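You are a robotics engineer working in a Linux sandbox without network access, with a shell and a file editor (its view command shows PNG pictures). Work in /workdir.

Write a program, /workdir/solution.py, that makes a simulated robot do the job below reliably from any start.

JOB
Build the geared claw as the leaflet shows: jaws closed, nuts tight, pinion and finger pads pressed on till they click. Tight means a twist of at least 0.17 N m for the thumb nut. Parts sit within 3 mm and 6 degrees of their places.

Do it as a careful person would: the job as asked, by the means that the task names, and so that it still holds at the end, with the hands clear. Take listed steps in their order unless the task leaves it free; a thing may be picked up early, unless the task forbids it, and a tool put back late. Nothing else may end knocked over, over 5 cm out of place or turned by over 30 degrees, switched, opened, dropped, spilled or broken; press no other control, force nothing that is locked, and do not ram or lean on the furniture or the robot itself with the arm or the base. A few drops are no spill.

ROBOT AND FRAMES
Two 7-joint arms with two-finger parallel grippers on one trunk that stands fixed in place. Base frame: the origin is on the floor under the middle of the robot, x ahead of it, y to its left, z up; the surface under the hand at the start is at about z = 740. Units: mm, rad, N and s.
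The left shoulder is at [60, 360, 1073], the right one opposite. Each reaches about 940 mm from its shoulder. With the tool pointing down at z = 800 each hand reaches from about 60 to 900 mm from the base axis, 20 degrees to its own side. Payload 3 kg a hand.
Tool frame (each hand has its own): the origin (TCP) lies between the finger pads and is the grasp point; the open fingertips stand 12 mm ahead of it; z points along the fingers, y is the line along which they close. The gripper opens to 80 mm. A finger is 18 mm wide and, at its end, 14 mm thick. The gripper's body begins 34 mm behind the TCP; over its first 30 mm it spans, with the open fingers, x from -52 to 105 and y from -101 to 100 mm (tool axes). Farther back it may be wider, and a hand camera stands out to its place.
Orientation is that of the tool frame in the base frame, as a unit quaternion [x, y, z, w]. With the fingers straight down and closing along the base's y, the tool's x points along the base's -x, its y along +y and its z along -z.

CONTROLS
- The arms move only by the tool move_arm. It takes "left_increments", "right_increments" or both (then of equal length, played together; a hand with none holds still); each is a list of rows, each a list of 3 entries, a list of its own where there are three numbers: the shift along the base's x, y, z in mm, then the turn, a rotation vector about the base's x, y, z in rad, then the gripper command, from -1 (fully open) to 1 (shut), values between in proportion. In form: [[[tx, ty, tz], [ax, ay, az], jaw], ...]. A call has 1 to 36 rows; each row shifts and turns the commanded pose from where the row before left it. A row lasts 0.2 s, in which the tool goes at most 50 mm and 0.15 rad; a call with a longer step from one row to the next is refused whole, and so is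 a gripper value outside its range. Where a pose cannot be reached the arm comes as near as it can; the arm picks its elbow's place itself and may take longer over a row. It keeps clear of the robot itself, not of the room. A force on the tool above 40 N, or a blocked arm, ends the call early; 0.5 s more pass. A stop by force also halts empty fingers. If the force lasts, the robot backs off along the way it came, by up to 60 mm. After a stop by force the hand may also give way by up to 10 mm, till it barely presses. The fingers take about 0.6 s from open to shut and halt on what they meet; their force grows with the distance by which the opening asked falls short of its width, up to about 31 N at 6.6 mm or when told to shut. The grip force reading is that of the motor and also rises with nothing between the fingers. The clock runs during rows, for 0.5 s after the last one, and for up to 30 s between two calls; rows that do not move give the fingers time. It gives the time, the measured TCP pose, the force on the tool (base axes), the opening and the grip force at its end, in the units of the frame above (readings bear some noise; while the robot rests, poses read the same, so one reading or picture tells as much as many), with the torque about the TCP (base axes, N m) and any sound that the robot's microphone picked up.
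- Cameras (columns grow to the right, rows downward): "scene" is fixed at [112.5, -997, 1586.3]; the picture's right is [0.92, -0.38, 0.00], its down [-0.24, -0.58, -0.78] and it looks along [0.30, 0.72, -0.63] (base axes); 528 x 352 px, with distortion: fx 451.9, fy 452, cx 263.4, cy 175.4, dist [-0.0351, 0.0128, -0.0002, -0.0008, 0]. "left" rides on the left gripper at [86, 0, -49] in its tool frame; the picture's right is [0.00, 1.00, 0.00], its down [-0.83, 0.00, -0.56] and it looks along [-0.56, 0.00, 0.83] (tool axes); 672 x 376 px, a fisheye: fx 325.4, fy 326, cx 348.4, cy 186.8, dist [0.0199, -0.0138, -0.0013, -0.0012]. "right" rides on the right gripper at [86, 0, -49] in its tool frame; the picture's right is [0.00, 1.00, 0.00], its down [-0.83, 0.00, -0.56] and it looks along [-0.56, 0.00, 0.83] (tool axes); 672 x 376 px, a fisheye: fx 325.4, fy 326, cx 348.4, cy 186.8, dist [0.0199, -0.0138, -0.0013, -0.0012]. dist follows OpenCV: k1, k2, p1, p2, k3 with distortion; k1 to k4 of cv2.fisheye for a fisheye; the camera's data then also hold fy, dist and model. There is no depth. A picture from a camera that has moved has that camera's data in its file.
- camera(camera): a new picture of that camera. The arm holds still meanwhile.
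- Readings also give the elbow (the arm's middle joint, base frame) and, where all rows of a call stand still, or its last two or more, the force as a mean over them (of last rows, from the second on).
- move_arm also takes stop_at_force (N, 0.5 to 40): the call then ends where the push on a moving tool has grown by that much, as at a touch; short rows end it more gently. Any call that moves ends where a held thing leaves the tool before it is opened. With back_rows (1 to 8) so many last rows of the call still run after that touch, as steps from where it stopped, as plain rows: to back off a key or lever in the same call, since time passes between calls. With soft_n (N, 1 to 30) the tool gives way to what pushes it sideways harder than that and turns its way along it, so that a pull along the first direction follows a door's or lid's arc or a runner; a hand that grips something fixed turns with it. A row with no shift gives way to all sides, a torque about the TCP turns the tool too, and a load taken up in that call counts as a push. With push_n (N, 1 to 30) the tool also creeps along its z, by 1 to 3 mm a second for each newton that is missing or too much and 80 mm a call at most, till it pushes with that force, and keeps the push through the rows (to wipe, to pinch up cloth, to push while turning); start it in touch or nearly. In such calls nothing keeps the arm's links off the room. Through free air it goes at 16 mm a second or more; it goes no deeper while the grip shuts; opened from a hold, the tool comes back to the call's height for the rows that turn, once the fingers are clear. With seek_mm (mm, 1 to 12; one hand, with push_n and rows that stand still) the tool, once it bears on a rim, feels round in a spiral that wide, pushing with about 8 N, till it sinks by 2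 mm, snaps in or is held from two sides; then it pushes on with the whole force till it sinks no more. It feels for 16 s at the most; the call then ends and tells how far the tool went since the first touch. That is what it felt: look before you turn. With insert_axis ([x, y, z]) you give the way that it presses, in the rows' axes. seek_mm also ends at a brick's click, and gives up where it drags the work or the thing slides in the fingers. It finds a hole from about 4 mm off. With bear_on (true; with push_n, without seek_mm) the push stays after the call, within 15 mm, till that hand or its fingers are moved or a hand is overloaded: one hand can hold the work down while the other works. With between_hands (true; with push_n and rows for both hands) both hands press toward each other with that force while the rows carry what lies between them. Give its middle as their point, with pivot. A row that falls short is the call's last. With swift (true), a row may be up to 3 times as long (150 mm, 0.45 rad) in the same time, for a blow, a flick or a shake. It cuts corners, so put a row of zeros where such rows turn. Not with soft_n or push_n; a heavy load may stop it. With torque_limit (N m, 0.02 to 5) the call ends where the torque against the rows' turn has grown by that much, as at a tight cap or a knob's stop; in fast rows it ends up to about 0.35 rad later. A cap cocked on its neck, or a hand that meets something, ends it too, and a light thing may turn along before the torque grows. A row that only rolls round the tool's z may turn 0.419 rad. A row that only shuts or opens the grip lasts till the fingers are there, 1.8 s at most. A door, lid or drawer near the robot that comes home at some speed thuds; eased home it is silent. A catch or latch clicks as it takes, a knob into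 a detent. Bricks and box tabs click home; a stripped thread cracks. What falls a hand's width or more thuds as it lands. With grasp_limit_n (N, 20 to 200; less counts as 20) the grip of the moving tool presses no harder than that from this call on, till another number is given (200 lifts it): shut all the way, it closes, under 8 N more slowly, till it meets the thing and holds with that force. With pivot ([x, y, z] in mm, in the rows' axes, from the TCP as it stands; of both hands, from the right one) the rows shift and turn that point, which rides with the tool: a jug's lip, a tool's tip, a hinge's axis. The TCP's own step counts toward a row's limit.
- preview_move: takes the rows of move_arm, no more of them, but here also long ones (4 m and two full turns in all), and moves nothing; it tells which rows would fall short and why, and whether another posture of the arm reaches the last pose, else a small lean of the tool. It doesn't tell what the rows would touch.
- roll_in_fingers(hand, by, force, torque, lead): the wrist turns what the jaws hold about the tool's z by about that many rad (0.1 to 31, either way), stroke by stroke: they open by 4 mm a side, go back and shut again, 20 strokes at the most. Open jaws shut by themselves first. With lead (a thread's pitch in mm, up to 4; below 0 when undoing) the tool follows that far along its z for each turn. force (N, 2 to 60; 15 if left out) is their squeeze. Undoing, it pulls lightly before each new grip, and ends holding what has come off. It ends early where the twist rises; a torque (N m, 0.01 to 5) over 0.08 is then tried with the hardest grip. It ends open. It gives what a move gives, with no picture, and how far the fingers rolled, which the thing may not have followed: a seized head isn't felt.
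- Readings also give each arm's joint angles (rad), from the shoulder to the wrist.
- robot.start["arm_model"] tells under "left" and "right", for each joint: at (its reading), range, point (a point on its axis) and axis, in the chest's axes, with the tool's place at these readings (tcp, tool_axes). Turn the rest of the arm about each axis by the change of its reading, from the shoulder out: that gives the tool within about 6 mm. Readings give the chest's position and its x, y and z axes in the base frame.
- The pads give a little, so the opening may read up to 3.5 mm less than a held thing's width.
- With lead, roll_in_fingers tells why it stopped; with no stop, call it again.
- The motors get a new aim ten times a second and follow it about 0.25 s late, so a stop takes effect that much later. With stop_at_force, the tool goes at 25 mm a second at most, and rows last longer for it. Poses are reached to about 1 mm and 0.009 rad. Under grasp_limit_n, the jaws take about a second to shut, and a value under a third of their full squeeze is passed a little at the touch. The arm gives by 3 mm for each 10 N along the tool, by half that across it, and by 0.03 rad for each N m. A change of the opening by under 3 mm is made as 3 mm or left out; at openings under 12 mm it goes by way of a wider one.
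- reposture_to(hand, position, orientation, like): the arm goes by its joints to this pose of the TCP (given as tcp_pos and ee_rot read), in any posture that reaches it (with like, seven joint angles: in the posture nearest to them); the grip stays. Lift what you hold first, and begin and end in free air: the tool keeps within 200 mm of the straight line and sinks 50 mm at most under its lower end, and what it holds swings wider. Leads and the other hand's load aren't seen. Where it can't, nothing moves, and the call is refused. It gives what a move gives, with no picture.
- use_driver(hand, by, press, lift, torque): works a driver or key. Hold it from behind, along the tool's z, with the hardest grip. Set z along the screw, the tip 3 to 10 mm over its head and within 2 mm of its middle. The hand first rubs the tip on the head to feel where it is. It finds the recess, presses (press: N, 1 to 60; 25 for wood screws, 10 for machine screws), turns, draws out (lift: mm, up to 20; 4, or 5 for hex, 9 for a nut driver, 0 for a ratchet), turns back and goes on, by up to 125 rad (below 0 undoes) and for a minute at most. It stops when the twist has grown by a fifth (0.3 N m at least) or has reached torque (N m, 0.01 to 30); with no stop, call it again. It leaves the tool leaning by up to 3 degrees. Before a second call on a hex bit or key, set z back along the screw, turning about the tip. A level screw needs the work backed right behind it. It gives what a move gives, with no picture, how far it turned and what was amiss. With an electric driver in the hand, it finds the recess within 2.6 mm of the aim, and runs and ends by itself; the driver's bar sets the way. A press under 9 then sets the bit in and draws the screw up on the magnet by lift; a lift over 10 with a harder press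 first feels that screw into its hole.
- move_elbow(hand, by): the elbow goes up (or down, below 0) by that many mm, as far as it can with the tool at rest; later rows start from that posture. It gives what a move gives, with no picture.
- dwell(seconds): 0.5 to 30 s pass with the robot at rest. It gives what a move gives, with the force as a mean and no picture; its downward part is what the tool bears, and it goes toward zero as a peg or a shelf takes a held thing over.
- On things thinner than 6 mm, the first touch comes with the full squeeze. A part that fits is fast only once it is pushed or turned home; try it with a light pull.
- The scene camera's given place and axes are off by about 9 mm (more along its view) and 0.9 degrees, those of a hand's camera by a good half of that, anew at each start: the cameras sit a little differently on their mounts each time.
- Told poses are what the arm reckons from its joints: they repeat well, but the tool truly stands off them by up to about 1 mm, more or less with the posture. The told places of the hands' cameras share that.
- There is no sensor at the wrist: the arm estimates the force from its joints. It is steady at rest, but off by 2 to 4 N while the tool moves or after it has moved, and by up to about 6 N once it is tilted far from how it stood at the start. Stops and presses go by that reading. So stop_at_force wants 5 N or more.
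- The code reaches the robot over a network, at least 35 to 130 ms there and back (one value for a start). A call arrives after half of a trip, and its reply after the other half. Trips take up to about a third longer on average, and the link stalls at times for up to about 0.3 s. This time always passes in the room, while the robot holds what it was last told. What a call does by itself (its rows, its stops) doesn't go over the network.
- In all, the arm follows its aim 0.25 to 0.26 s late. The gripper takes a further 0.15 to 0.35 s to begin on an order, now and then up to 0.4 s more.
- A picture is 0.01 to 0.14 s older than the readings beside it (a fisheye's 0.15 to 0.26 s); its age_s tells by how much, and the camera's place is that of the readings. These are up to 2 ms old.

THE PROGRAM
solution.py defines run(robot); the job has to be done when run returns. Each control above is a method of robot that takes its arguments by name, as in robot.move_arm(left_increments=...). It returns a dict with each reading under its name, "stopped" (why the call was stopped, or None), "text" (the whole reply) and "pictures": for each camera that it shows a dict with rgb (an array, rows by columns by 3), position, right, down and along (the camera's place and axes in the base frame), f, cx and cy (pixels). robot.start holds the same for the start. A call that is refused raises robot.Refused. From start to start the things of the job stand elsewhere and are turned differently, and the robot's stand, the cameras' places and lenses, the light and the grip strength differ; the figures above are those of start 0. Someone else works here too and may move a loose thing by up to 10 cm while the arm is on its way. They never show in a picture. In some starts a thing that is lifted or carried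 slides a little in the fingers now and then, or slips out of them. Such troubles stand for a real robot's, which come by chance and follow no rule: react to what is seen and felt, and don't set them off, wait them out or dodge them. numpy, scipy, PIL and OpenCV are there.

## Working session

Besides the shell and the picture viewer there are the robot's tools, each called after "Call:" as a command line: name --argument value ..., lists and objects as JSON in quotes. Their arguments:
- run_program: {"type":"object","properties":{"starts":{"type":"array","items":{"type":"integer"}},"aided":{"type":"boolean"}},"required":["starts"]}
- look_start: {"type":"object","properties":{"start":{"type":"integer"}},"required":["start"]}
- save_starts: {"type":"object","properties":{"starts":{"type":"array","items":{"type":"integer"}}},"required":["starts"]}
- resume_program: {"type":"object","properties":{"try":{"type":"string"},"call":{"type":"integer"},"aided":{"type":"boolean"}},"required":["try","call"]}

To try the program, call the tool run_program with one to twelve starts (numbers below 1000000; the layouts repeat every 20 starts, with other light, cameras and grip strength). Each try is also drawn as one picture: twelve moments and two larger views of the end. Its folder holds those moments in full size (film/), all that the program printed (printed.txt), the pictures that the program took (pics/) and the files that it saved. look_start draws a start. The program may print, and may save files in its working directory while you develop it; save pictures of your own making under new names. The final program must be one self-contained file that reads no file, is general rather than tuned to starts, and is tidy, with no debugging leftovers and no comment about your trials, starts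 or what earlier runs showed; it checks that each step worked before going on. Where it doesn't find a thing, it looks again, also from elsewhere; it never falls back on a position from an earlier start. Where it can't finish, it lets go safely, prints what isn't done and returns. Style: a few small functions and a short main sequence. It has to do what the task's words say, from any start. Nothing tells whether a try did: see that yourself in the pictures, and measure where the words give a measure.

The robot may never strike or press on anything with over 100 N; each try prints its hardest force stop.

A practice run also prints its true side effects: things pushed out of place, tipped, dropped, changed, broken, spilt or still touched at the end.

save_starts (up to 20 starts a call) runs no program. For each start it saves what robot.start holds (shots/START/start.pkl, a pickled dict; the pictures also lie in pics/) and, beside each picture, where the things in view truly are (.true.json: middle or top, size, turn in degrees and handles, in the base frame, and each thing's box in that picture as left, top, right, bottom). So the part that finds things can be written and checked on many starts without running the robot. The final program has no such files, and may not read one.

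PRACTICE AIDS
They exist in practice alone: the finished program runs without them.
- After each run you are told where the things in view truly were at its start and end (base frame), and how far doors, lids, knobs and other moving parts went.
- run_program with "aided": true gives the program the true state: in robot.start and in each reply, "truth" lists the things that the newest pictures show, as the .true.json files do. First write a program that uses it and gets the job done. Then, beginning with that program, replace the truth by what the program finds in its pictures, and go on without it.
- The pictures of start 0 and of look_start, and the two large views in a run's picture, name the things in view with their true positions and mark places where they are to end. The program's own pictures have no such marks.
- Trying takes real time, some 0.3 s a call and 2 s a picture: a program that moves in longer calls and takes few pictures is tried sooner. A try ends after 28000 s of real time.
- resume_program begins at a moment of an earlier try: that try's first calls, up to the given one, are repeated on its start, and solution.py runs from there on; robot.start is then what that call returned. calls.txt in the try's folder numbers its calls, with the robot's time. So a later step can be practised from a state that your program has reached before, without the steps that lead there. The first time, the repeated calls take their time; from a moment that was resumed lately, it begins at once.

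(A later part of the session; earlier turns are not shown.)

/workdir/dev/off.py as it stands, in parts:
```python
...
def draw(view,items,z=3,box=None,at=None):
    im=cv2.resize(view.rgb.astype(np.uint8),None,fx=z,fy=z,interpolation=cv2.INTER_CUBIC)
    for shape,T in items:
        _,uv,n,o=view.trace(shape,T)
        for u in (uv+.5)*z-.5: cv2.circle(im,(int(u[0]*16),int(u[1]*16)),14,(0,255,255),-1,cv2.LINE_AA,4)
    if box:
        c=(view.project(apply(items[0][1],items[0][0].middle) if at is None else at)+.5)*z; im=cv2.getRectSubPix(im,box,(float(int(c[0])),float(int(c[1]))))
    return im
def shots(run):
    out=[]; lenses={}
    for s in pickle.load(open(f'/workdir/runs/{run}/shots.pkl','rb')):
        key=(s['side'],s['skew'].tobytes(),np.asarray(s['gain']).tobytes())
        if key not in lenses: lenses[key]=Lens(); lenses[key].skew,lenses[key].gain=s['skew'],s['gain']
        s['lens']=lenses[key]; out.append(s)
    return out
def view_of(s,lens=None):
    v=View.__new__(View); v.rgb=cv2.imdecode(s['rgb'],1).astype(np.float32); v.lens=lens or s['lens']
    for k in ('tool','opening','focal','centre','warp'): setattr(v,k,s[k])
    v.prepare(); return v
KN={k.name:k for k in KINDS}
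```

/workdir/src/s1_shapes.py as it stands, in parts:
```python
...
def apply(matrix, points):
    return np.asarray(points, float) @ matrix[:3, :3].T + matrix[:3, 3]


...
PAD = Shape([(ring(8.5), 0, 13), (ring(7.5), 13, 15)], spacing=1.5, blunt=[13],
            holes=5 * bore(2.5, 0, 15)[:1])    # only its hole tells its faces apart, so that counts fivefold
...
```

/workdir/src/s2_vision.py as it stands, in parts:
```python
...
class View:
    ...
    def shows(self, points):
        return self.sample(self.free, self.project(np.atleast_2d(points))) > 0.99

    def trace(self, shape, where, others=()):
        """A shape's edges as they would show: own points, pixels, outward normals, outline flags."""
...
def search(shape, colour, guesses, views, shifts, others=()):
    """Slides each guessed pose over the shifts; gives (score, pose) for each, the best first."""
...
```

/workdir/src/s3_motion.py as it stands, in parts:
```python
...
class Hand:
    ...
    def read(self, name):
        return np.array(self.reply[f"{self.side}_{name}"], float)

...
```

```bash
cd /workdir && cat dev/inject2.py; cat src/s5_plan.py; sed -n 1,260p src/s1_shapes.py
```

```text
# ======== development: practise recovery of the large parts over the claw ========
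DICE = np.random.default_rng(os.getpid() + int(time.time()))
_attempt = attempt
def attempt(b, s, f):
    STATE['drop'] = s.name not in STATE.setdefault('dropped', set()) and s.kind in DROP_KINDS and DICE.random() < DROP_P
    return _attempt(b, s, f)
_play = Hand.play
def play(self, poses, **o):
    b = STATE.get('bench')
    if self.load and STATE.get('drop') and not o and len(poses) > 6 and np.hypot(*(poses[-1] - b.base)[:2, 3]) < 90 and np.hypot(*(poses[-1] - poses[0])[:2, 3]) > 60:
        STATE['drop'] = False; STATE['dropped'].add(STATE['step'])
        fine = [a + u * (c - a) for a, c in zip(poses, poses[1:]) for u in (0.25, 0.5, 0.75, 1)]
        far = DICE.uniform(5, 110)
        k = next((i for i, p in enumerate(fine) if np.hypot(*(p - poses[-1])[:2, 3]) < far), len(fine) - 1)
        last = pose(fine[k][:3, 3], poses[k // 4 + 1][:3, :3])
        _play(self, poses[:k // 4 + 1] + [last]); log('INJECTED DROP at', ft(self.tool))
        self.robot.move_arm(**{f"{self.side}_increments": [[[0, 0, 0], [0, 0, 0], 1 - (self.width + 8) / 40]] * 3})
        return _play(self, [self.tool] * 6)
    return _play(self, poses, **o)
Hand.play = play
def build(bench):
    take_stock(bench)
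    for step in STEPS[:LAST]:
        if step.kind in (BRIDGES, PINIONS):
            close_jaws(bench)
        mount(bench, step)
        press_home(bench)


# ---------------------------------------------------------------- planning

PLAY = 9.0    # how much wider than a part the fingers open


@dataclass
class Plan:
    hand: Hand
    hold: np.ndarray       # the tool's pose in the part's frame
    width: float
    target: np.ndarray     # the pose that the part is carried to
    seats: bool            # whether that is its seat, or a place on the board to grip it anew


def holds(part, grips, tilts, offsets, skews=(0,)):
    """Ways to grip a part from above with the pads about level: (hold, width, tilt to its axis, offset)."""
    spins, level = ((0, 180), 0.45) if part.kind.period >= 180 else (range(0, 360, 15), 0.15)
    for (point, yaw, width), spin, tilt, skew in product(grips, spins, tilts, skews):
        axes = attitude(yaw + spin, tilt) @ turn("z", skew)
        _, closing, pointing = part.where[2, :3] @ axes
        if abs(closing) < level and pointing < -0.55:
            for x, z in offsets:
                hold = pose(point - axes @ [x, 0, z], axes)
                if not part.kind.shape.contains(apply(hold, finger_faces(width + 2))).any():
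                    yield hold, width, tilt, (x, z, skew)


def effort(bench, hand, tool):
    return max(hand.strain(tool), hand.strain(bench.over(tool)))


def easiest(bench, tools):
    """The hand and the tool pose that go together with the least effort."""
    return min(product(bench.hands, tools), key=lambda choice: effort(bench, *choice))


def verified(bench, part, plan):
    """Asks the robot whether its arm can follow the whole plan."""
    pick, place = part.where @ plan.hold, plan.target @ plan.hold
    bench.make_way(plan.hand)
    return plan.hand.reaches(*bench.route(plan.hand, plan.hand.tool, pick), *bench.route(plan.hand, pick, place))


def seating_plans(bench, part, jitter):
    """Plans that take an upright part straight to its seat, with the most room first."""
    seats = [part.seat @ pose(axes=turn("z", spin)) for spin in np.arange(0, 360, part.kind.period or 30)]
    for margin, seat_margin, gap in ((6, 2, 1.4), (4, 2, 1.4), (2, 2, 1.4), (4, 1, 1.4), (2, 1, 1.4), (2, 1, 0.4)):
        relief, at_seat, ranked = bench.relief(margin, part), bench.relief(seat_margin, part), []
        for hold, width, _, (_, depth, _) in holds(part, part.kind.grips[:1], [0], grid([0], np.arange(7, 11.1, 0.5))):
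            if not relief.clears(part.where @ hold, width + PLAY, gap):
                continue
            able = [hand for hand in bench.hands if effort(bench, hand, part.where @ hold) < 1]
            for hand, seat in product(able, seats):
                efforts = [effort(bench, hand, where @ hold) for where in (part.where, seat)]
                if max(efforts) < 1:
                    cost = max(efforts) + 0.3 * sum(efforts) + depth / 2 - 0.3 * (hand is bench.busy) + jitter()
                    ranked.append((cost, Plan(hand, hold, width, seat, True)))
        for _, plan in sorted(ranked, key=lambda entry: entry[0]):
            if all(at_seat.clears(plan.target @ plan.hold, plan.width + play) for play in (0, PLAY)):
                yield plan


def free_spots(bench, part):
    """Roomy places on the board that both arms reach with ease, the best first."""
    relief = bench.relief(0, part)
    taken = relief.heights > bench.level(BOARD_Z) + 3
    relief.heights = cv2.distanceTransform(np.uint8(~taken), cv2.DIST_L2, 3)
    spots = apply(bench.board, grid(range(-160, 101, 20), range(-280, 281, 20), [BOARD_Z]))
    room = relief.at(spots) - part.kind.shape.radius
    reach = np.array([max(abs(np.linalg.norm(spot - hand.shoulder) - 600) for hand in bench.hands) for spot in spots])
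    costs = reach / 200 - np.minimum(room, 60) / 40
    while (room > 10).any():
        best = spots[np.where(room > 10, costs, np.inf).argmin()]
        room[np.linalg.norm(spots - best, axis=1) < 35] = 0
        yield best


def resting(shape, spot, axes):
    """The pose in which a shape with this attitude touches down on a spot."""
    lowest = (np.vstack(shape.corners) @ axes[2]).min()
    return pose(spot - (axes @ shape.middle) * [1, 1, 0] - lowest * UP, axes)


def handy(bench, part, where, relief):
    """Whether a pose suits the next grip, which rights a lying part and seats any other."""
    if 60 < lean(where) < 160:
        slanted = pose(apply(where, part.kind.shape.middle) + 10 * UP, attitude(heading(where[:, 2]), 50))
        return effort(bench, *easiest(bench, [slanted])) < 0.9 and relief.clears(slanted, 40)
    point, yaw, _ = part.kind.grips[0]
    grips = [pose(point, attitude(yaw + spin)) for spin in (0, 180)]
    ends = pose(where[:3, 3], turn("z", heading(where[:, 0]))), part.seat
    return part.kind.period < 180 or any(max(effort(bench, hand, end @ grip) for end in ends) < 0.95
                                         for hand, grip in product(bench.hands, grips))


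def set_downs(bench, hand, part, hold, width, slant, spots, relief):
    """Poses on the board in which the hand, at this tilt and roll, can leave a part that it holds so."""
    second_best = []
    for spot in spots:
        targets = [resting(part.kind.shape, spot, attitude(yaw, *slant) @ hold[:3, :3].T) for yaw in range(0, 360, 20)]
        for target in sorted(targets, key=lambda target: effort(bench, hand, target @ hold)):
            if effort(bench, hand, target @ hold) < 0.95 and relief.clears(target @ hold, width + PLAY, 0.5):
                if handy(bench, part, target, relief):
                    yield target
                else:
                    second_best.append(target)
    yield from second_best


def righting_plans(bench, part, jitter):
    """Plans that leave a part on a free spot: upright if possible, else as near to that as it will lie."""
    now, ranked = lean(part.where), []
    leans = [(left, left / 25) for left in (0, 6, 12, 20, 30, 40, 55) if left <= min(part.kind.steady, now + 1)]
    leans += [(90, 6), (96, 6.3)] * int(now > 60) + [(180, 12)] * int(now > 115)
    offsets, skews = grid((0, 4, -4, 8, -8), (4, 6, 8, 10, 11.5)), (0, 10, -10) if 15 < now < 165 else (0,)
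    for hold, width, tilt, (x, z, skew) in holds(part, part.kind.grips, range(-180, 180, 5), offsets, skews):
        _, first, roll = angles_of(part.where @ hold)
        askew = abs(skew) + max(abs(roll) - 10, 0)
        cost = first ** 2 / 3000 + x ** 2 / 50 + (z - 5) ** 2 / 30 + askew / 8 + jitter()
        for (left, penalty), side in product(leans, (1, -1)):
            last = wrap(tilt + side * left)
            if -38 < min(first, last) and max(first, last) < 58:
                ranked.append((cost + penalty + last ** 2 / 3000, hold, width, last))
    ranked.sort(key=lambda entry: entry[0])
    near, wide = bench.relief(2, part), bench.relief(5, part)
    spots = list(islice(free_spots(bench, part), 8))
    for gap, (_, hold, width, last) in product((1.4, -0.5), ranked):
        pick = part.where @ hold
        flat = resting(part.kind.shape, np.zeros(3), attitude(0, last) @ hold[:3, :3].T) @ hold
        if apply(flat, hand_points(round(width + PLAY)))[:, 2].min() > 0.7 and near.clears(pick, width + PLAY, gap):
            hand, _ = easiest(bench, [pick])
            if effort(bench, hand, pick) < 1:
                for target in islice(set_downs(bench, hand, part, hold, width, [last], spots, wide), 2):
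                    yield Plan(hand, hold, width, target, False)


def parking(bench, hand, part, hold, width):
    """Poses on free spots in which a part that is held so can be left, to stand or fall upright if it will."""
    _, closing, pointing = hold[2, :3]
    tilt = np.clip(angles_of(hold)[1], -30, 45) if pointing < -0.5 else 0
    roll = 20 * np.sign(closing) if abs(closing) > 0.7 else 0
    spots = [spot + lift * UP for spot in islice(free_spots(bench, part), 8) for lift in (0, 2.5, 5, 10)]
    return set_downs(bench, hand, part, hold, width, (tilt, roll), spots, bench.relief(4, part))


def pinches(part):
    """Ways to pinch a part from straight above, however it lies: (how insecure, tool pose, width)."""
    points = apply(part.where, part.kind.shape.skin) - part.middle
    for yaw in range(0, 180, 10):
        local = points @ attitude(yaw)
        for x, z in grid(np.arange(-60, 61, 4), local[:, 2].min() + np.arange(-9, 28, 1.5)):
            outer, inner = (local[(np.abs(local[:, 0] - x) < half) & (local[:, 2] - z < tip)]
                            for half, tip in ((10.5, 12.5), (6, 9.1)))
            if len(inner) > 3 and 5.5 < np.ptp(outer[:, 1]) < 66:
                low, high = outer[:, 1].min(), outer[:, 1].max()
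                one, other = (outer[np.abs(outer[:, 1] - y) < 0.8][:, ::2] for y in (low, high))
                askew = np.linalg.norm(one[:, None] - other, axis=2).min() / (high - low)
                cost = 4 * askew + (high - low - np.ptp(inner[:, 1])) / 3 + abs(x) / 25 + abs(z - 2) / 20
                for axes in (attitude(yaw), attitude(yaw + 180)):
                    yield cost, pose(part.middle + attitude(yaw) @ [x, (low + high) / 2, z], axes), high - low


def rescue_plans(bench, part, jitter):
    """Plans that fetch a part out of an awkward place by any pinch that the fingers have room for."""
    relief = bench.relief(1, part)
    for _, pick, width in sorted(pinches(part), key=lambda entry: entry[0] + jitter()):
        if relief.clears(pick, width + PLAY, 0.6):
            hand, hold = easiest(bench, [pick])[0], inverse(part.where) @ pick
            if effort(bench, hand, pick) < 1:
                for target in islice(parking(bench, hand, part, hold, width), 1):
                    yield Plan(hand, hold, width, target, False)


def make_plan(bench, part, failures):
    """The best plan that the arm can follow; after failures others get their chance."""
    dice = np.random.default_rng(failures)

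    def jitter():
        return 0.2 * min(failures, 3) * dice.random()

    direct = seating_plans(bench, part, jitter) if lean(part.where) < 15 else ()
    righting, rescue = righting_plans(bench, part, jitter), rescue_plans(bench, part, jitter)
    for plan in chain(islice(direct, 12), islice(righting, 40), islice(rescue, 20)):
        if verified(bench, part, plan):
            return plan
    raise Trouble(f"there is no way to grip the {part.kind.name}")
"""Builds the geared claw: finds each part with the hand cameras, fits it, and checks that it sits.

Lengths are in mm and angles in degrees; poses are 4 x 4 matrices. A part's own frame has its
origin under its bore (or middle), z up, and the base's axes once the part is mounted.
"""
from contextlib import suppress
from dataclasses import dataclass
from functools import lru_cache
from itertools import chain, islice, product

import cv2
import numpy as np
from numpy.linalg import inv as inverse
from scipy.spatial.transform import Rotation

UP = np.array([0.0, 0.0, 1.0])


class Trouble(Exception):
    """A step did not work out."""


# ---------------------------------------------------------------- geometry

def turn(axes, *degrees):
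    return Rotation.from_euler(axes, degrees if len(axes) > 1 else degrees[0], degrees=True).as_matrix()


def pose(position=(0, 0, 0), axes=np.eye(3)):
    matrix = np.eye(4)
    matrix[:3, :3], matrix[:3, 3] = axes, position
    return matrix


def apply(matrix, points):
    return np.asarray(points, float) @ matrix[:3, :3].T + matrix[:3, 3]


def nudge(change):
    """The pose of a shift (first three numbers) and a rotation vector (last three)."""
    return pose(change[:3], Rotation.from_rotvec(np.radians(change[3:])).as_matrix())


def wrap(angle, period=360.0):
    return (angle + period / 2) % period - period / 2


def heading(vector):
    return np.degrees(np.arctan2(vector[1], vector[0]))


def lean(matrix):
    return np.degrees(np.arccos(np.clip(matrix[2, 2], -1, 1)))


def grid(*axes):
    return np.array(list(product(*axes)), float)


def ring(radius, x=0.0, y=0.0):
    angles = np.linspace(0, 2 * np.pi, max(12, int(2.2 * radius)), endpoint=False)
    return np.stack([x + radius * np.cos(angles), y + radius * np.sin(angles)], 1)


def box(x0, x1, y0, y1):
    return np.array([[x0, y0], [x1, y0], [x1, y1], [x0, y1]], float)


def rounded(x, y, radius):
    rings = np.vstack([ring(radius, a, b) for a, b in grid((radius - x, x - radius), (radius - y, y - radius))])
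    return cv2.convexHull(rings.astype(np.float32))[:, 0].astype(float)


def bar(start, end, first_width, last_width):
    start, end = np.array(start, float), np.array(end, float)
    side = np.array([start[1] - end[1], end[0] - start[0]]) / np.linalg.norm(end - start) / 2
    return np.array([start - side * first_width, end - side * last_width,
                     end + side * last_width, start + side * first_width])


def gear(root, tip, angles):
    spokes = [turn("z", angle)[:2, 0] for angle in angles]
    return [(ring(root), 0, 9)] + [(bar(way * (root - 1), way * tip, 5.3, 2.4), 0, 9) for way in spokes]


def corners(outline, low, high):
    return np.vstack([np.c_[outline, np.full(len(outline), z)] for z in (low, high)])


def prism_edges(outline, low, high, spacing):
    """Rows of point, direction and the normals of the two faces that meet there."""
    rows = []
    sides = np.c_[np.roll(outline, -1, 0) - outline, np.zeros(len(outline))]
    lengths = np.linalg.norm(sides, axis=1)
    normals = np.cross(sides, UP) / lengths[:, None]
    for k, corner in enumerate(outline):
        count = max(1, round(lengths[k] / spacing))
        for share, (z, face) in product((np.arange(count) + 0.5) / count, ((low, -UP), (high, UP))):
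            rows.append([np.r_[corner, z] + share * sides[k], sides[k] / lengths[k], normals[k], face])
        for z in np.arange(low + spacing / 2, high - spacing / 3, spacing):
            rows.append([np.r_[corner, z], UP, normals[k], normals[k - 1]])
    return np.array(rows), normals


class Shape:
    """A union of upright convex prisms (outline, bottom, top), with the rims of its holes.

    Edges at the blunt heights show only as outlines.
    """

    def __init__(self, prisms, holes=(), spacing=2.5, blunt=()):
        self.prisms = prisms
        self.walls = np.zeros((len(prisms), 2 + max(len(prism[0]) for prism in prisms), 4)) + [0, 0, 0, -1]
        edges = []
        for walls, (outline, low, high) in zip(self.walls, prisms):
            rows, normals = prism_edges(outline, low, high, spacing)
            walls[:len(outline)] = np.c_[normals, -(normals[:, :2] * outline).sum(1)]
            walls[-2:] = [[0, 0, 1, -high], [0, 0, -1, low]]
            edges.append(rows)
        self.corners = [corners(*prism) for prism in prisms]
        self.centres = np.array([points.mean(0) for points in self.corners])
        self.radii = np.array([np.linalg.norm(points - points.mean(0), axis=1).max() for points in self.corners])
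        edges = np.vstack(edges)
        self.skin = edges[:, 0]
        self.middle = (self.skin.min(0) + self.skin.max(0)) / 2
        self.radius = np.linalg.norm(self.skin - self.middle, axis=1).max()
        upright = edges[:, 1, 2:] > 0.5
        outside = edges[:, 0] + 0.2 * edges[:, 2] + np.where(upright, 0.2, -0.2) * edges[:, 3]
        edges = [edges[~self.contains(outside)]]
        for outline, z, face in holes:
            rows = prism_edges(outline, z, z, min(spacing, 2.0))[0][::2]
            rows[:, 2:] = face * UP
            edges.append(rows)
        self.edges = np.vstack(edges)
        rim = np.arange(len(self.edges)) >= len(edges[0])
        crease = (self.edges[:, 2] * self.edges[:, 3]).sum(1) < 0.75
        self.sharp = rim | (crease & ~np.isin(self.edges[:, 0, 2], blunt))

    def contains(self, points):
        return (self.walls @ np.c_[points, np.ones(len(points))].T < 0).all(1).any(0)

    def hides(self, points, eye):
        """Which points this shape hides from the eye; all in its own frame."""
        rays = eye - points
        rays /= np.linalg.norm(rays, axis=1)[:, None]
        off_line = np.linalg.norm(np.cross(rays[:, None], self.centres - eye), axis=2)
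        ray, prism = np.nonzero(off_line < self.radii)
        walls = self.walls[prism]
        gaps = np.einsum("nwk,nk->nw", walls[..., :3], points[ray]) + walls[..., 3]
        rates = np.einsum("nwk,nk->nw", walls[..., :3], rays[ray]) + 1e-9
        enter = np.where(rates < 0, -gaps / rates, 0).max(1)
        leave = np.where(rates > 0, -gaps / rates, np.inf).min(1)
        return np.isin(np.arange(len(points)), ray[leave > enter + 0.5])

    def seen_from(self, eye):
        """The edge samples that show from the eye, and which of them lie on an outline."""
        facing = np.einsum("nfk,nk->nf", self.edges[:, 2:], eye - self.edges[:, 0]) > 0
        outline = facing[:, 0] != facing[:, 1]
        shown = np.flatnonzero(outline | (facing.all(1) & self.sharp))
        shown = shown[~self.hides(self.edges[shown, 0], eye)]
        return self.edges[shown], outline[shown]


def bore(radius, low, high, x=0.0, y=0.0):
    return [(ring(radius, x, y), low, -1), (ring(radius, x, y), high, 1)]


def jaw_shape(side, first_tooth):
    elbow, tip = (-48, side * 9.85), (PIN_X, -side * PIN_Y)
    limbs = [bar((0, 0), elbow, 16, 16), bar(elbow, tip, 16, 16), ring(8, *elbow), ring(8, *tip)]
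    prisms = gear(20.3, 26.7, first_tooth + 22.5 * np.arange(11)) + [(limb, 0, 9) for limb in limbs]
    return Shape(prisms + [(ring(2.4, *tip), 9, 18)], bore(4.2, 0, 9), 3.5)


def finger_boxes(opening):
    """The fingers in the tool frame, as ranges of x, y and z."""
    slices = ((9, 0, 14.5, -6, 12), (10, 0, 19, -14, -6), (11, 5, 26, -34, -14))
    return [((-x, x), sorted(side * (opening / 2 + y) for y in (inner, outer)), (back, front))
            for side in (1, -1) for x, inner, outer, back, front in slices]


def box_surfaces(boxes, spacing):
    points = [grid(*(np.linspace(a, b, int((b - a) / spacing) + 2) for a, b in ranges)) for ranges in boxes]
    return np.vstack([block[((block == block.min(0)) | (block == block.max(0))).any(1)] for block in points])


@lru_cache(None)
def finger_faces(opening):
    return grid((-9, -4.5, 0, 4.5, 9), (-opening / 2, opening / 2), np.arange(-13.5, 12.1, 1.5))


@lru_cache(None)
def hand_points(opening):
    """Points on the fingers, the gripper's body, its camera and the wrist, in the tool frame."""
    body = [((-26, 26), (-103, 103), (-100, -32)), ((-53, -26), (-20, 20), (-82, -43)),
            ((72, 94), (-17, 17), (-85, -47)), ((26, 108), (-17, 17), (-98, -64))]
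    wrist = [((-66, 66), (-100, 100), (-170, -100)), ((-60, 60), (-60, 60), (-270, -170))]
    return np.vstack([box_surfaces(finger_boxes(opening), 4), box_surfaces(body, 8), box_surfaces(wrist, 30)])


# ---------------------------------------------------------------- the kit

BOLT_X, BOLT_Y, BOLT_TOP = 18.6, 24.0, 39.0       # from the middle of the base plate's top face
PIN_X, PIN_Y = -85.5, 14.8                        # from a jaw's bore
BOARD_Z, TABLE_Z = -24.0, -38.0                   # from the base plate's top face

BASE = Shape([(rounded(80.7, 55.2, 6), -6, 0), (box(-75.6, -57.6, -50, 50), 0, 10)]
             + [(ring(radius, BOLT_X, y), low, high) for y in (BOLT_Y, -BOLT_Y)
                for radius, low, high in ((4, 0, 20), (3, 20, BOLT_TOP))],
             [(box(54.3, 67.5, 7.1, 30.8), 0, 1)], 4.0)
RAILS = ([box(-28, 86, y - 3, y + 3) for y in (-198, -182, 182, 198)]
         + [box(-139, -91, y - 3, y + 3) for y in (-234, -206)] + [box(-91, 91, y - 18, y + 18) for y in (-47, 47)])
BOARD = Shape([(box(-190, 130, -310, 310), TABLE_Z, BOARD_Z), (box(-79, 79, -54, 54), BOARD_Z, -6)]
              + [(rail, BOARD_Z, BOARD_Z + 8) for rail in RAILS], spacing=40)
LEAFLET = Shape([(box(0, 3, -210, 210), 0, 300)], spacing=10)
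SERVO = Shape([(box(-6, 6, -11.3, 11.3), 0, 22.3), (box(-6, 6, -16, 16), 16, 18),
               (ring(5.5, 0, 5.3), 22.3, 26), (ring(2.5, 0, 5.3), 26, 31.5)])
SPACER = Shape([(ring(11), 0, 10)], bore(4.3, 0, 10))
NUT = Shape([(ring(7), 0, 4), (ring(12.3), 4, 13)], bore(3.15, 0, 13))
PAD = Shape([(ring(8.5), 0, 13), (ring(7.5), 13, 15)], spacing=1.5, blunt=[13],
            holes=5 * bore(2.5, 0, 15)[:1])    # only its hole tells its faces apart, so that counts fivefold
PINION = Shape(gear(14.5, 20.6, range(15, 360, 30)) + [(ring(7), 9, 19)], bore(2.8, 0, 20)[:1])
BRIDGE = Shape([(rounded(12, 40, 5), 0, 6)], bore(3.3, 0, 6, 0, BOLT_Y) + bore(3.3, 0, 6, 0, -BOLT_Y))
RED_JAW, GREEN_JAW = jaw_shape(1, -135), jaw_shape(-1, -101.25)


def attitudes(leans, step, about="y"):
    """Ways to lie, in groups: leant by one angle about an own axis, and turned to every heading."""
    return [[turn("z", yaw) @ turn(about, angle) for yaw in np.arange(0, 360, step)] for angle in leans]


@dataclass(eq=False)
class Kind:
    name: str
    count: int
    shape: Shape
    colour: str
    period: float          # the turn about z that leaves it the same; 0 if it is round
    two_faced: bool        # whether either face may be up
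    ways: list             # groups of attitudes in which it may lie, the usual one first
    grips: list            # point between the pads, heading of the tool, width there; the first for seating
    steady: float = 20     # the lean from which it safely falls back upright


ROUND_WAYS = attitudes((0, 180), 360) + attitudes((30, 50, 70, 90, 115, 145), 20)
JAW_WAYS = attitudes((0, -10, 10, -26, 26, -44, 44), 7.5) + attitudes((30, -30, 90, -90, 180), 7.5, "x")
BRIDGE_WAYS = attitudes((0, 90, 25, 55), 7.5) + attitudes((18, 36, 55), 7.5, "x")
SERVOS = Kind("servo", 1, SERVO, "blue", 360, False, attitudes((0, 90, -90), 15) + attitudes((75, -75), 15, "x"),
              [((0, 0, 23), 90, 12), ((0, 0, 16), 0, 32), ((0, 0, 6), 0, 22.6)], 6)
SPACERS = Kind("spacer", 2, SPACER, "white", 0, True, ROUND_WAYS[:1] + ROUND_WAYS[2:6], [((0, 0, 5), 0, 22)], 40)
NUTS = Kind("thumb nut", 2, NUT, "brass", 0, False, ROUND_WAYS, [((0, 0, 8.5), 0, 24.5)], 40)
PADS = Kind("finger pad", 2, PAD, "black", 0, False, ROUND_WAYS[:2] + attitudes((45, 90), 20), [((0, 0, 7), 0, 17)])
PINIONS = Kind("pinion", 1, PINION, "white", 30, False,
               [attitudes((0,), 7.5)[0][:4]] + attitudes((25, 90, 145, 180), 20),
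               [((0, 0, 15), 0, 14), ((0, 0, 4.5), 15, 41)], 55)
BRIDGES = Kind("bridge", 1, BRIDGE, "orange", 180, True, BRIDGE_WAYS, [((0, 0, 3), 90, 24)])
RED_JAWS, GREEN_JAWS = (Kind(f"{colour} jaw", 1, shape, colour, 360, False, JAW_WAYS,
                             [((-32, 6.6 * side, 4.5), -11.6 * side, 16), ((-63, 0, 4.5), 33.3 * side, 16)])
                        for colour, shape, side in (("red", RED_JAW, 1), ("green", GREEN_JAW, -1)))
KINDS = (RED_JAWS, GREEN_JAWS, SERVOS, PINIONS, BRIDGES, NUTS, SPACERS, PADS)
```

```bash
cd /workdir && cat dev/pics.py; cat dev/off.py; ls runs/032_start172/pics | tail -12
```

```text
exec(open('/workdir/dev/raw.py').read())
P=raw(sys.argv[1]); lo,hi=int(sys.argv[2]),int(sys.argv[3]); zmax=float(sys.argv[4]) if len(sys.argv)>4 else 2000
ns=[n for n in sorted(P) if lo<=n<=hi and P[n]['position'][2]<zmax]
print([(n,P[n]['side'][0],int(P[n]['position'][2])) for n in sorted(P) if lo-20<=n<=hi+40])
sheet([cv2.resize(P[n]['rgb'],(420,235)) for n in ns],4,'/workdir/v/a.png',[f"{n}{P[n]['side'][0]} {np.round(P[n]['position']).astype(int)}" for n in ns])
import sys,glob,time,pickle; sys.path.insert(0,'/workdir/dev')
from util import load, grid as sheet
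for f in sorted(glob.glob('/workdir/src/s[0-9]*.py')): exec(compile(open(f).read(),f,'exec'))
np.set_printoptions(precision=2,suppress=True,linewidth=200)
def draw(view,items,z=3,box=None,at=None):
    im=cv2.resize(view.rgb.astype(np.uint8),None,fx=z,fy=z,interpolation=cv2.INTER_CUBIC)
    for shape,T in items:
        _,uv,n,o=view.trace(shape,T)
        for u in (uv+.5)*z-.5: cv2.circle(im,(int(u[0]*16),int(u[1]*16)),14,(0,255,255),-1,cv2.LINE_AA,4)
    if box:
        c=(view.project(apply(items[0][1],items[0][0].middle) if at is None else at)+.5)*z; im=cv2.getRectSubPix(im,box,(float(int(c[0])),float(int(c[1]))))
    return im
def shots(run):
    out=[]; lenses={}
    for s in pickle.load(open(f'/workdir/runs/{run}/shots.pkl','rb')):
        key=(s['side'],s['skew'].tobytes(),np.asarray(s['gain']).tobytes())
        if key not in lenses: lenses[key]=Lens(); lenses[key].skew,lenses[key].gain=s['skew'],s['gain']
        s['lens']=lenses[key]; out.append(s)
    return out
def view_of(s,lens=None):
    v=View.__new__(View); v.rgb=cv2.imdecode(s['rgb'],1).astype(np.float32); v.lens=lens or s['lens']
    for k in ('tool','opening','focal','centre','warp'): setattr(v,k,s[k])
    v.prepare(); return v
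KN={k.name:k for k in KINDS}
595_left.json
595_left.png
597_left.json
597_left.png
600_left.json
600_left.png
607_left.json
607_left.png
620_left.json
620_left.png
622_left.json
622_left.png
```

```bash
cd /workdir && cat > /tmp/a.py <<'E'
exec(open('/workdir/dev/off.py').read())
S=shots('032_start172')
ims=[]
for i,s in enumerate(S):
    if s['clock']>1836: 
        print(i,s['clock'],s['tag'],s['step'],s['load'] and s['load'][0])
sel=[s for s in S if s['clock']>1836 and s['tag'] in('put_on','look_at_claw','<listcomp>')]
for s in sel:
    v=view_of(s)
    p=apply(s['base'],[-66,-9,28])
    if not v.shows(p)[0]: continue
    items=[(KN[n].shape,T) for n,T in s['parts'] if n=='finger pad' and np.linalg.norm(T[:3,3]-p)<60 and not (s['load'] and False)]
    if s['load']: items.append((PAD,s['tool']@s['load'][1]))
    ims.append(draw(v,[],4,(520,420),at=p))
sheet(ims,3,'/workdir/v/a.png')
E
python3 /tmp/a.py
```

```text
159 1838.0 put_on red finger pad finger pad
160 1854.9 look_at_claw red finger pad None
161 1859.3 look_at_claw red finger pad None
162 1867.7 examine green finger pad None
163 1872.0 examine green finger pad None
164 1881.8 reach_for green finger pad None
165 1893.3 put_on green finger pad finger pad
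166 1930.5 look_at_claw green finger pad None
167 1935.0 look_at_claw green finger pad None
```

View /workdir/v/a.png

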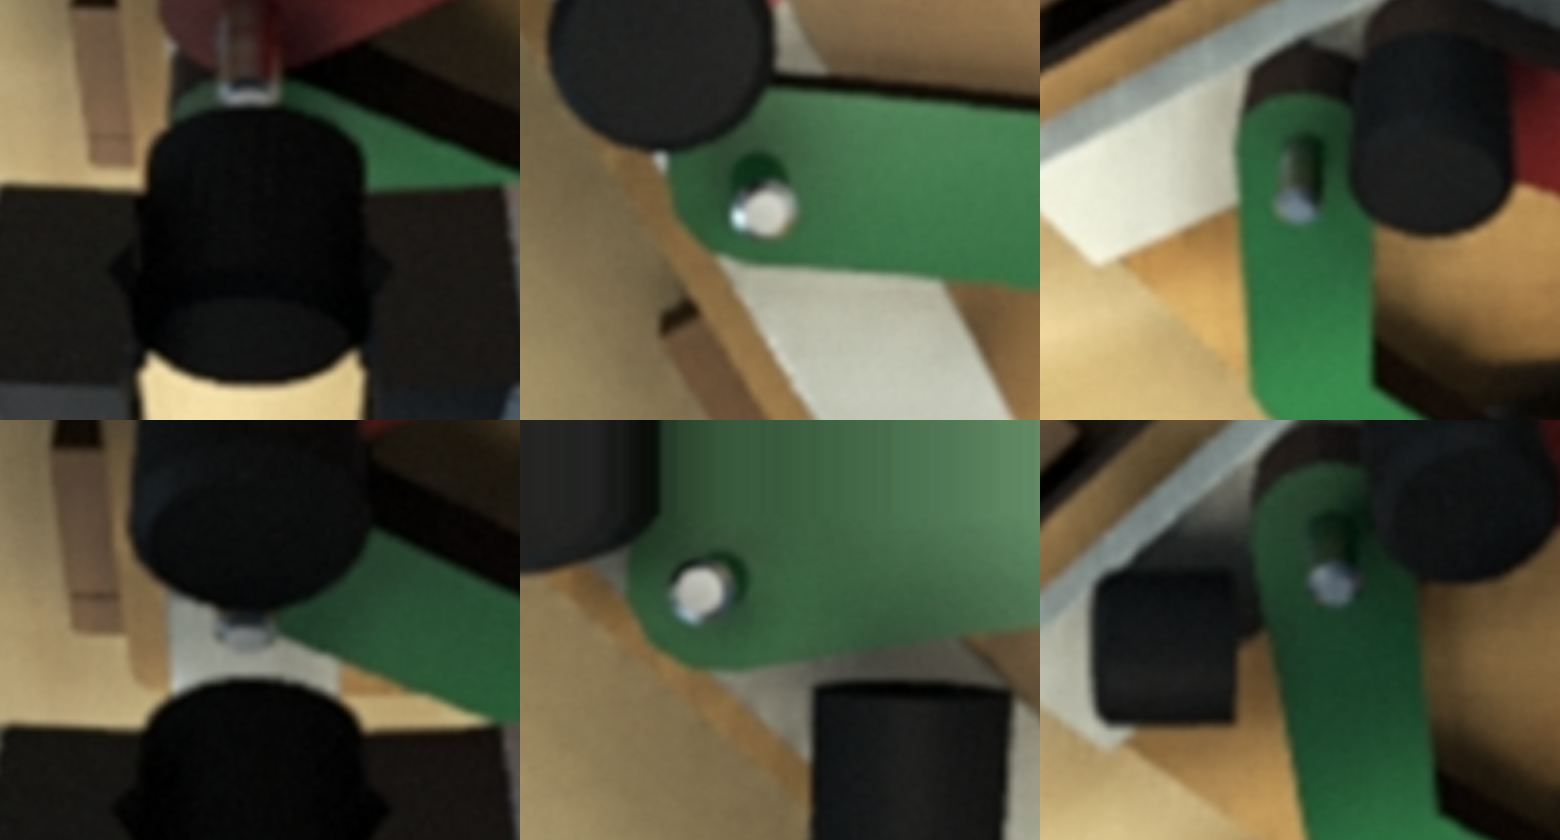

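```bash
cd /workdir && cat > /tmp/b.py <<'E'
import glob,re,sys
import numpy as np
rows=[]
for f in sorted(glob.glob('runs/0[23]*/trace.txt')):
    if int(f[5:8])<24: continue
    L=open(f).read().split('\n'); step=None
    for i,l in enumerate(L):
        m=re.search(r'===== (.*) \d+ call',l)
        if m: step=m[1]
        m=re.search(r'pick_up w([\d.]+) held\[(.*)\]',l)
        if m: w=float(m[1]); held=np.array(m[2].split(),float)
        m=re.search(r'check_load d\[(.*)\] rot\[(.*)\] m([\d.]+)',l)
        if m and i+2<len(L) and 'goal' in L[i+2]:
            d=np.array(m[1].split(),float); r=np.array(m[2].split(),float)
            g=np.array(re.search(r'goal \(([^|]*)\|',L[i+2])[1].split(','),float)
            seq=[]; w2=None; last=None
            for k in L[i+3:i+14]:
                mm=re.search(r"move_arm . (\{.*\}) \[(.*?)\] F \[.*?\] w ([\d.]+)(.*)",k)
                if 'goal' in k: continue
                if not mm: break
                p=np.array(mm[2].split(','),float); w2=w2 or float(mm[3]); last=p
                seq.append(('S' if 'seek' in mm[1] else 'P' if 'push' in mm[1] else '')+f"{p[2]-g[2]:.0f}"+('!' if 'snap' in mm[4] else ''))
            rows.append((f[5:].split('/')[0],step,w,w2,d,r,float(m[3]),seq,None if last is None else last-g))
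np.set_printoptions(precision=1,suppress=True)
want=sys.argv[1]
R=[r for r in rows if want in r[1]]
D=np.array([r[4] for r in R]); print(len(R),'median',np.median(D,0),'pcts x',np.percentile(D[:,0],[2,10,25,75,90,98]),'z',np.percentile(D[:,2],[2,10,25,75,90,98]))
for r in R:
    if abs(r[4][0])>0.8 or abs(r[4][2])>0.8 or any('S' in s for s in r[7]) or (r[3] and abs(r[2]-r[3])>0.9):
        print(r[0],r[1][:3],r[2],r[3],r[4],r[5][1].round(1),r[6],','.join(r[7]),r[8])
E
python3 /tmp/b.py pad; grep -h "passed its limit" runs/03*/trace.txt runs/029*/trace.txt | cut -c1-140
```

```text
58 median [-0.4  0.  -0.2] pcts x [-1.3 -1.  -0.8  0.1  0.3  0.9] z [-1.6 -1.1 -0.4  0.   0.2  0.4]
028_start141 red 14.5 14.5 [ 0.2 -0.  -1. ] 2.1 0.57 8,6,1,P-1! [ 0.  -0.2 -0.6]
028_start141 gre 14.9 16.2 [-0.3  0.   0.1] 0.3 0.55 0,P-1! [-0.3 -0.3 -0.8]
028_start147 red 13.4 15.3 [ 0.3  0.1 -0.4] 3.8 0.57 1,P-0! [-0.1 -0.2 -0.4]
028_start147 gre 13.7 15.8 [-0.2  0.1 -0.2] -0.1 0.33 10,10,P-1! [-0.6  0.3 -0.6]
028_start150 red 13.7 13.7 [-0.8  0.  -0.3] -0.0 0.21 9,9,P9,S-1! [-1.9  0.3 -1.4]
028_start150 gre 13.7 15.6 [-0.7  0.1 -0.2] -0.1 0.44 9,9,P-1! [-0.4  0.6 -0.7]
028_start153 red 13.7 15.6 [-1.3 -0.  -0.2] 0.2 0.49 9,9,P8,S-1! [-2.6  0.2 -1. ]
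028_start153 gre 14.2 16.1 [0.1 0.2 0.3] 0.0 0.36 1,P-0! [-0.2  0.3 -0.4]
028_start155 red 14.4 14.4 [-0.8 -0.   0. ] 0.1 0.45 10,10,P10,S-0! [-1.8 -4.7 -0.5]
028_start155 gre 14.4 16.2 [-1.  -0.1 -0.5] -0.0 0.59 12,P0,P-1! [ 0.1 -0.4 -0.8]
028_start156 red 14.3 15.5 [0.4 0.2 0.2] 3.6 0.42 8,1,P-1! [ 0.4 -0.7 -0.9]
028_start156 gre 14.3 16.1 [-0.5  0.   0.2] 0.4 0.6 0,P-1! [-0.5 -0.2 -0.6]
029_start146 red 14.5 16.2 [-1.   0.1 -0.3] 0.2 0.57 9,9,P8,S-1! [-1.7 -0.4 -1.4]
029_start146 gre 14.4 16.1 [-0.6  0.1  0.1] 0.5 0.67 8,1,P-1! [-0.1  0.6 -0.7]
029_start153 red 14.2 16.2 [ 0.1  0.4 -1.5] 2.5 0.53 1,P-0! [-0.1 -0.3 -0.3]
029_start153 gre 13.9 15.9 [-0.7  0.2 -0.1] -0.0 0.39 9,9,P-1! [-0.1  0.3 -1. ]
029_start157 red 14.3 15.6 [ 0.4 -0.1 -0.1] 2.8 0.61 7,1,P-1! [ 0.  -0.5 -1.1]
029_start157 gre 14.6 16.0 [-0.8 -0.1  0.1] 0.4 0.66 1,P-0! [-0.6 -0.3 -0.5]
029_start160 red 13.5 13.5 [ 0.1  0.  -0. ] 0.3 0.53 10,10,P10,S-0! [-2.6  0.7 -0.1]
029_start160 gre 13.5 15.5 [-0.3  0.1 -0.1] 0.2 0.61 1,P-1! [ 0.  -0.8 -1. ]
029_start161 red 14.6 14.6 [-1.1  0.  -0.2] -0.0 0.36 9,0,P-1! [-0.4 -1.2 -1.3]
029_start161 gre 14.6 16.2 [ 0.1  0.  -1.1] 2.4 0.64 10,10,P9,S0! [0.7 3.4 0.1]
029_start162 red 14.2 15.5 [-0.2 -0.1  0.1] 0.2 0.45 0,P-1! [ 0.1  0.4 -0.7]
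029_start162 gre 14.0 15.8 [-1.2  0.2 -0.4] 0.1 0.55 12,P9,S-1! [-1.8 -1.8 -0.8]
029_start163 red 14.3 15.9 [ 0.2  0.  -1.1] 1.8 0.53 10,1,P0! [-0.8 -0.3  0. ]
029_start163 gre 14.6 16.2 [ 0.2  0.1 -1. ] 1.6 0.44 13,P-1! [ 0.   0.  -0.8]
029_start164 red 13.9 15.8 [-0.7  0.  -0.1] 0.1 0.48 0,P0,P-1! [-0.3  0.5 -0.6]
029_start164 gre 13.9 16.1 [-0.3  0.1 -0.2] 0.2 0.59 1,P-0! [-0.2  0.  -0.5]
030_start165 red 14.3 14.3 [-1.4  0.  -0.2] 0.1 0.51 9,8,P8,S-2! [-0.1 -1.  -1.8]
030_start165 gre 14.5 16.2 [-0.1  0.1  0.2] 0.2 0.44 10,10,P1,P0! [-0.6  0.1  0.3]
030_start166 red 14.2 16.2 [-0.8  0.2 -0.3] 0.1 0.52 9,9,P0,P-1! [-0.5 -0.8 -0.8]
030_start166 gre 14.0 16.0 [-0.4  0.  -0.5] 0.1 0.61 0,P-1! [-0.3 -0.4 -1.1]
030_start167 gre 13.7 15.9 [ 0.4  0.  -1.7] 2.9 0.4 13,P-1! [-0.6  1.8 -0.8]
030_start168 gre 14.2 15.5 [ 0.9 -0.   0.5] 0.1 0.39 1,P-1! [-0.1 -0.2 -0.6]
030_start169 red 14.6 14.6 [-0.9  0.1 -0.2] 0.1 0.5 9,9,P9,S-2! [-2.1 -1.7 -1.5]
030_start169 gre 14.7 16.2 [-0.9  0.1 -0.4] 0.1 0.41 8,0,P-1! [-0.1  0.2 -1. ]
030_start172 red 14.4 16.3 [-0.4  0.1  0.1] 0.2 0.53 10,9,P-0! [-0.1 -0.3 -0.5]
030_start172 gre 14.6 15.8 [-1.  -0.  -0.3] 0.0 0.16 9,9,P9,S-1! [-1.5  2.8 -0.9]
030_start174 red 14.3 16.2 [-0.1  0.1  0.2] 0.1 0.54 10,10,P0! [0.1 0.3 0.3]
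030_start174 gre 14.1 16.2 [-0.8  0.  -0.3] 0.1 0.66 8,1,P-1! [-0.1 -0.4 -0.7]
030_start178 red 13.9 16.1 [ 0.  -0.1 -0.1] 0.1 0.56 9,9,P9,S-0! [-2.5 -0.6 -0.5]
030_start178 gre 13.8 16.0 [-1.  -0.1 -0.2] 0.1 0.58 9,9,P-1! [-0.6 -0.2 -0.7]
030_start179 red 15.0 15.0 [ 0.3  0.1 -1.6] 2.7 0.58 9,9,P-0! [ 0.  -1.1 -0.2]
030_start179 gre 14.7 16.2 [ 0.2  0.1 -1.2] 2.4 0.64 10,10,P8,S-1! [-0.8  0.7 -0.9]
032_start157 red 14.3 15.6 [-0.2 -0.1  0.3] 0.3 0.63 9,1,P-0! [ 0.6 -0.4 -0.5]
032_start157 gre 14.6 16.3 [-1.  -0.2 -0.1] 0.3 0.62 1,P-1! [ 0.2 -0.6 -1.1]
032_start161 red 14.7 14.1 [-1.  -0.  -0.2] 0.1 0.44 9,9,P8,S-2! [-1.7 -0.1 -2.2]
032_start161 gre 14.7 16.2 [-0.8  0.  -0.3] 0.1 0.57 1,P0,P-1! [ 0.  -0.7 -0.9]
032_start167 red 14.1 15.9 [-0.9 -0.1 -0.1] 0.0 0.43 0,P-1! [-0.1  0.3 -1.1]
032_start167 gre 13.7 15.5 [-0.3  0.1  0.2] 0.1 0.42 1,P-0! [-0.4  0.  -0.1]
032_start169 red 14.4 14.4 [-1.1  0.1 -0.1] 0.2 0.56 8,1,P0,P-1! [ 0.1 -0.2 -0.9]
032_start169 gre 14.6 16.1 [-0.4  0.2 -0.1] -0.1 0.42 13,P-1! [-0.4  0.8 -0.7]
032_start172 red 16.8 16.1 [0.  0.2 4.3] 4.0 0.61 1,P-1! [-0.1 -1.1 -0.7]
032_start172 gre 14.2 15.6 [1.1 0.  0.2] 0.0 0.57 11,11,P9,S1,P-0,P-0,P-1 [  3.9 -11.5  -0.7]
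032_start178 red 13.9 16.1 [-0.5 -0.1 -0.2] 0.2 0.62 8,1,P-0! [ 0.2 -0.4 -0.4]
032_start178 gre 13.8 16.0 [ 0.  -0.  -1.1] 2.4 0.67 1,P0! [-0.6 -0.2  0. ]
[328]   #121 move_arm r {} [589.8, 54.7, 791.1] F [-0.7, -0.3, -0.8] w 30.2 stops so far: 1, the hardest at 40 N | stopped in row 1 (right h
[1832]   #524 move_arm l {} [510.2, 44.0, 770.3] F [-1.3, 0.2, 5.1] w 16.8 stops so far: 1, the hardest at 40 N | stopped in row 2 (left han
```

```bash
cd /workdir && grep -n -B14 -A8 "passed its limit" runs/032_start161/trace.txt | cut -c1-260; grep -E "^(52[0-7]) " runs/032_start172/joints.txt | cut -c1-250;  grep -E "^(11[7-9]|12[0-3]) " runs/032_start161/joints.txt | cut -c1-250; grep -l "passed its limit" runs/*/trace.txt | wc -l; ls runs/*/trace.txt | wc -l
```

```text
26-[197]   #77 move_arm l {} [569.6, 103.8, 864.5] F [1.3, 0.8, 0.9] w 28.6 heard: thud
27-[199] TROUBLE it has slipped out of the fingers
28-[240]   #96 reposture_to l {} [535.5, 28.1, 926.4] F [0.4, -1.3, -0.3] w 79.9 
29-[257] survey red(629.6,219.3,761.7|y-0.3,l0.0) gre(629.9,-159.3,761.5|y0.2,l0.0) pin(443.6,61.3,753.2|y6.3,l0.0) bri(455.2,-189.6,762.4|y0.7,l5.5) thu(698.3,-106.1,753.6|y-0.0,l0.0) thu(690.5,-154.2,753.4|y0.0,l0.0) spa(380.6,-22.2,753.6|y-0.0,l0.0) spa(569
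30-[257] ===== left spacer 1 call 104
31-[296] examine 2 views (569.3,105.7,754.1|y0.0,l0.0) q0.83 fill0.50 cpu3
32-[302] make_plan right seats=True pick(569.3,105.7,767.6|[90.  0.  0.]) e0.59 place(588.4,53.3,791.0|[30. -0.  0.]) e0.49 grip[0.  0.  8.5] lean>0 cpu1
33-[313]   #114 move_arm r {'stop_at_force': 7} [569.5, 107.8, 767.4] F [-1.1, 0.7, 0.1] w 31.4 
34-[313] reach_for refit [0.1  1.67 0.39] cpu0
35-[317] pick_up w20.3 held[ 0.48  0.   12.94] cpu0
36-[321] check_load d[-0.43  0.13 -0.15] rot[-0.   -0.06  0.  ] m0.62 cpu0
37-[321] follow_claw (570.3,31.5,777.6|y0.0,l0.0) ser(60.7,18.8,-16.0|y-0.5,l0.0) cpu0
38-[323]   goal (589.0,55.4,790.4|[30.  0.  0.]) at (588.4,55.8,833.6|[30.  0. -0.])
39-[327]   #120 move_arm r {'stop_at_force': 7} [589.9, 55.2, 791.4] F [-0.4, 0.7, 2.2] w 20.3 
40:[328]   #121 move_arm r {} [589.8, 54.7, 791.1] F [-0.7, -0.3, -0.8] w 30.2 stops so far: 1, the hardest at 40 N | stopped in row 1 (right hand): the force on the tool passed its limit at 40 N (the readings are from after the stop); the commanded pose is no
41-[341] follow_claw (570.4,31.1,778.2|y0.2,l0.0) ser(60.5,18.7,-16.0|y-0.5,l0.0) cpu0
42-[341] misfit 0.86 cpu2
43-[341] ===== right spacer 0 call 126
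44-[351] examine 2 views (381.1,-22.2,754.2|y-0.0,l0.0) q0.84 fill0.52 cpu2
45-[351] make_plan right seats=True pick(381.1,-22.2,767.7|[45.  0.  0.]) e0.39 place(589.1,7.2,791.7|[45.  0.  0.]) e0.38 grip[0.  0.  8.5] lean>0 cpu4
46-[366]   #135 move_arm r {'stop_at_force': 7} [381.6, -22.2, 768.2] F [-1.4, -0.3, -0.6] w 31.2 
47-[366] reach_for refit [-0.18  0.    0.71] cpu0
48-[371] pick_up w21.1 held[ 0.48  0.   13.31] cpu0
520 1827.5 move_arm l [510.3, 44.0, 799.0] [0.59, 0.48, 0.021, 2.21, -0.026, 0.447, -0.939] [241.0, 237.1, 1315.2] 25.9 [0.5, -0.7, 1.0]
522 1829.0 move_arm l [509.9, 45.1, 794.0] [0.586, 0.492, 0.023, 2.204, -0.024, 0.449, -0.941] [244.1, 235.9, 1312.1] 25.9 [-0.6, -0.3, 0.7]
523 1831.2 move_arm l [509.6, 44.5, 767.6] [0.586, 0.559, 0.021, 2.187, -0.031, 0.4, -0.935] [257.1, 226.9, 1296.8] 25.9 [-0.4, -0.9, 2.3]
524 1832.3 move_arm l [510.2, 44.0, 770.3] [0.59, 0.553, 0.019, 2.187, -0.033, 0.401, -0.934] [255.0, 227.0, 1299.0] 16.8 [-1.3, 0.2, 5.1]
525 1835.3 move_arm l [509.6, 45.1, 863.6] [0.569, 0.33, 0.04, 2.227, -0.028, 0.586, -0.939] [209.8, 260.0, 1345.0] 16.8 [0.0, -0.1, 0.8]
526 1838.0 move_arm l [453.2, -62.2, 832.5] [0.726, 0.461, 0.093, 2.117, -0.079, 0.569, -0.682] [215.1, 212.0, 1318.8] 15.8 [-0.1, -2.2, -0.7]
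117 320.9 move_arm r [588.9, 53.3, 841.1] [0.482, 0.675, 0.202, 1.721, -0.183, 0.759, 0.246] [282.9, -224.0, 1269.0] 20.3 [-1.9, 0.5, -2.1]
119 323.1 move_arm r [588.4, 55.8, 833.6] [0.489, 0.695, 0.199, 1.707, -0.183, 0.764, 0.257] [286.0, -221.1, 1263.9] 20.3 [0.8, 0.2, 0.8]
120 326.9 move_arm r [589.9, 55.2, 791.4] [0.499, 0.775, 0.183, 1.691, -0.201, 0.689, 0.258] [298.0, -212.9, 1242.0] 20.3 [-0.4, 0.7, 2.2]
121 328.1 move_arm r [589.8, 54.7, 791.1] [0.497, 0.777, 0.183, 1.691, -0.201, 0.689, 0.257] [298.0, -212.9, 1242.0] 30.2 [-0.7, -0.3, -0.8]
122 329.9 move_arm r [589.4, 55.4, 864.8] [0.48, 0.637, 0.209, 1.716, -0.173, 0.803, 0.241] [276.0, -227.9, 1279.0] 30.2 [-0.1, 1.7, -0.5]
123 335.9 move_arm r [538.8, 85.7, 865.1] [0.218, 0.677, 0.595, 1.785, -0.499, 0.831, -1.56] [295.1, -260.0, 1277.2] 79.9 [0.3, -0.1, -0.7]
5
89
```

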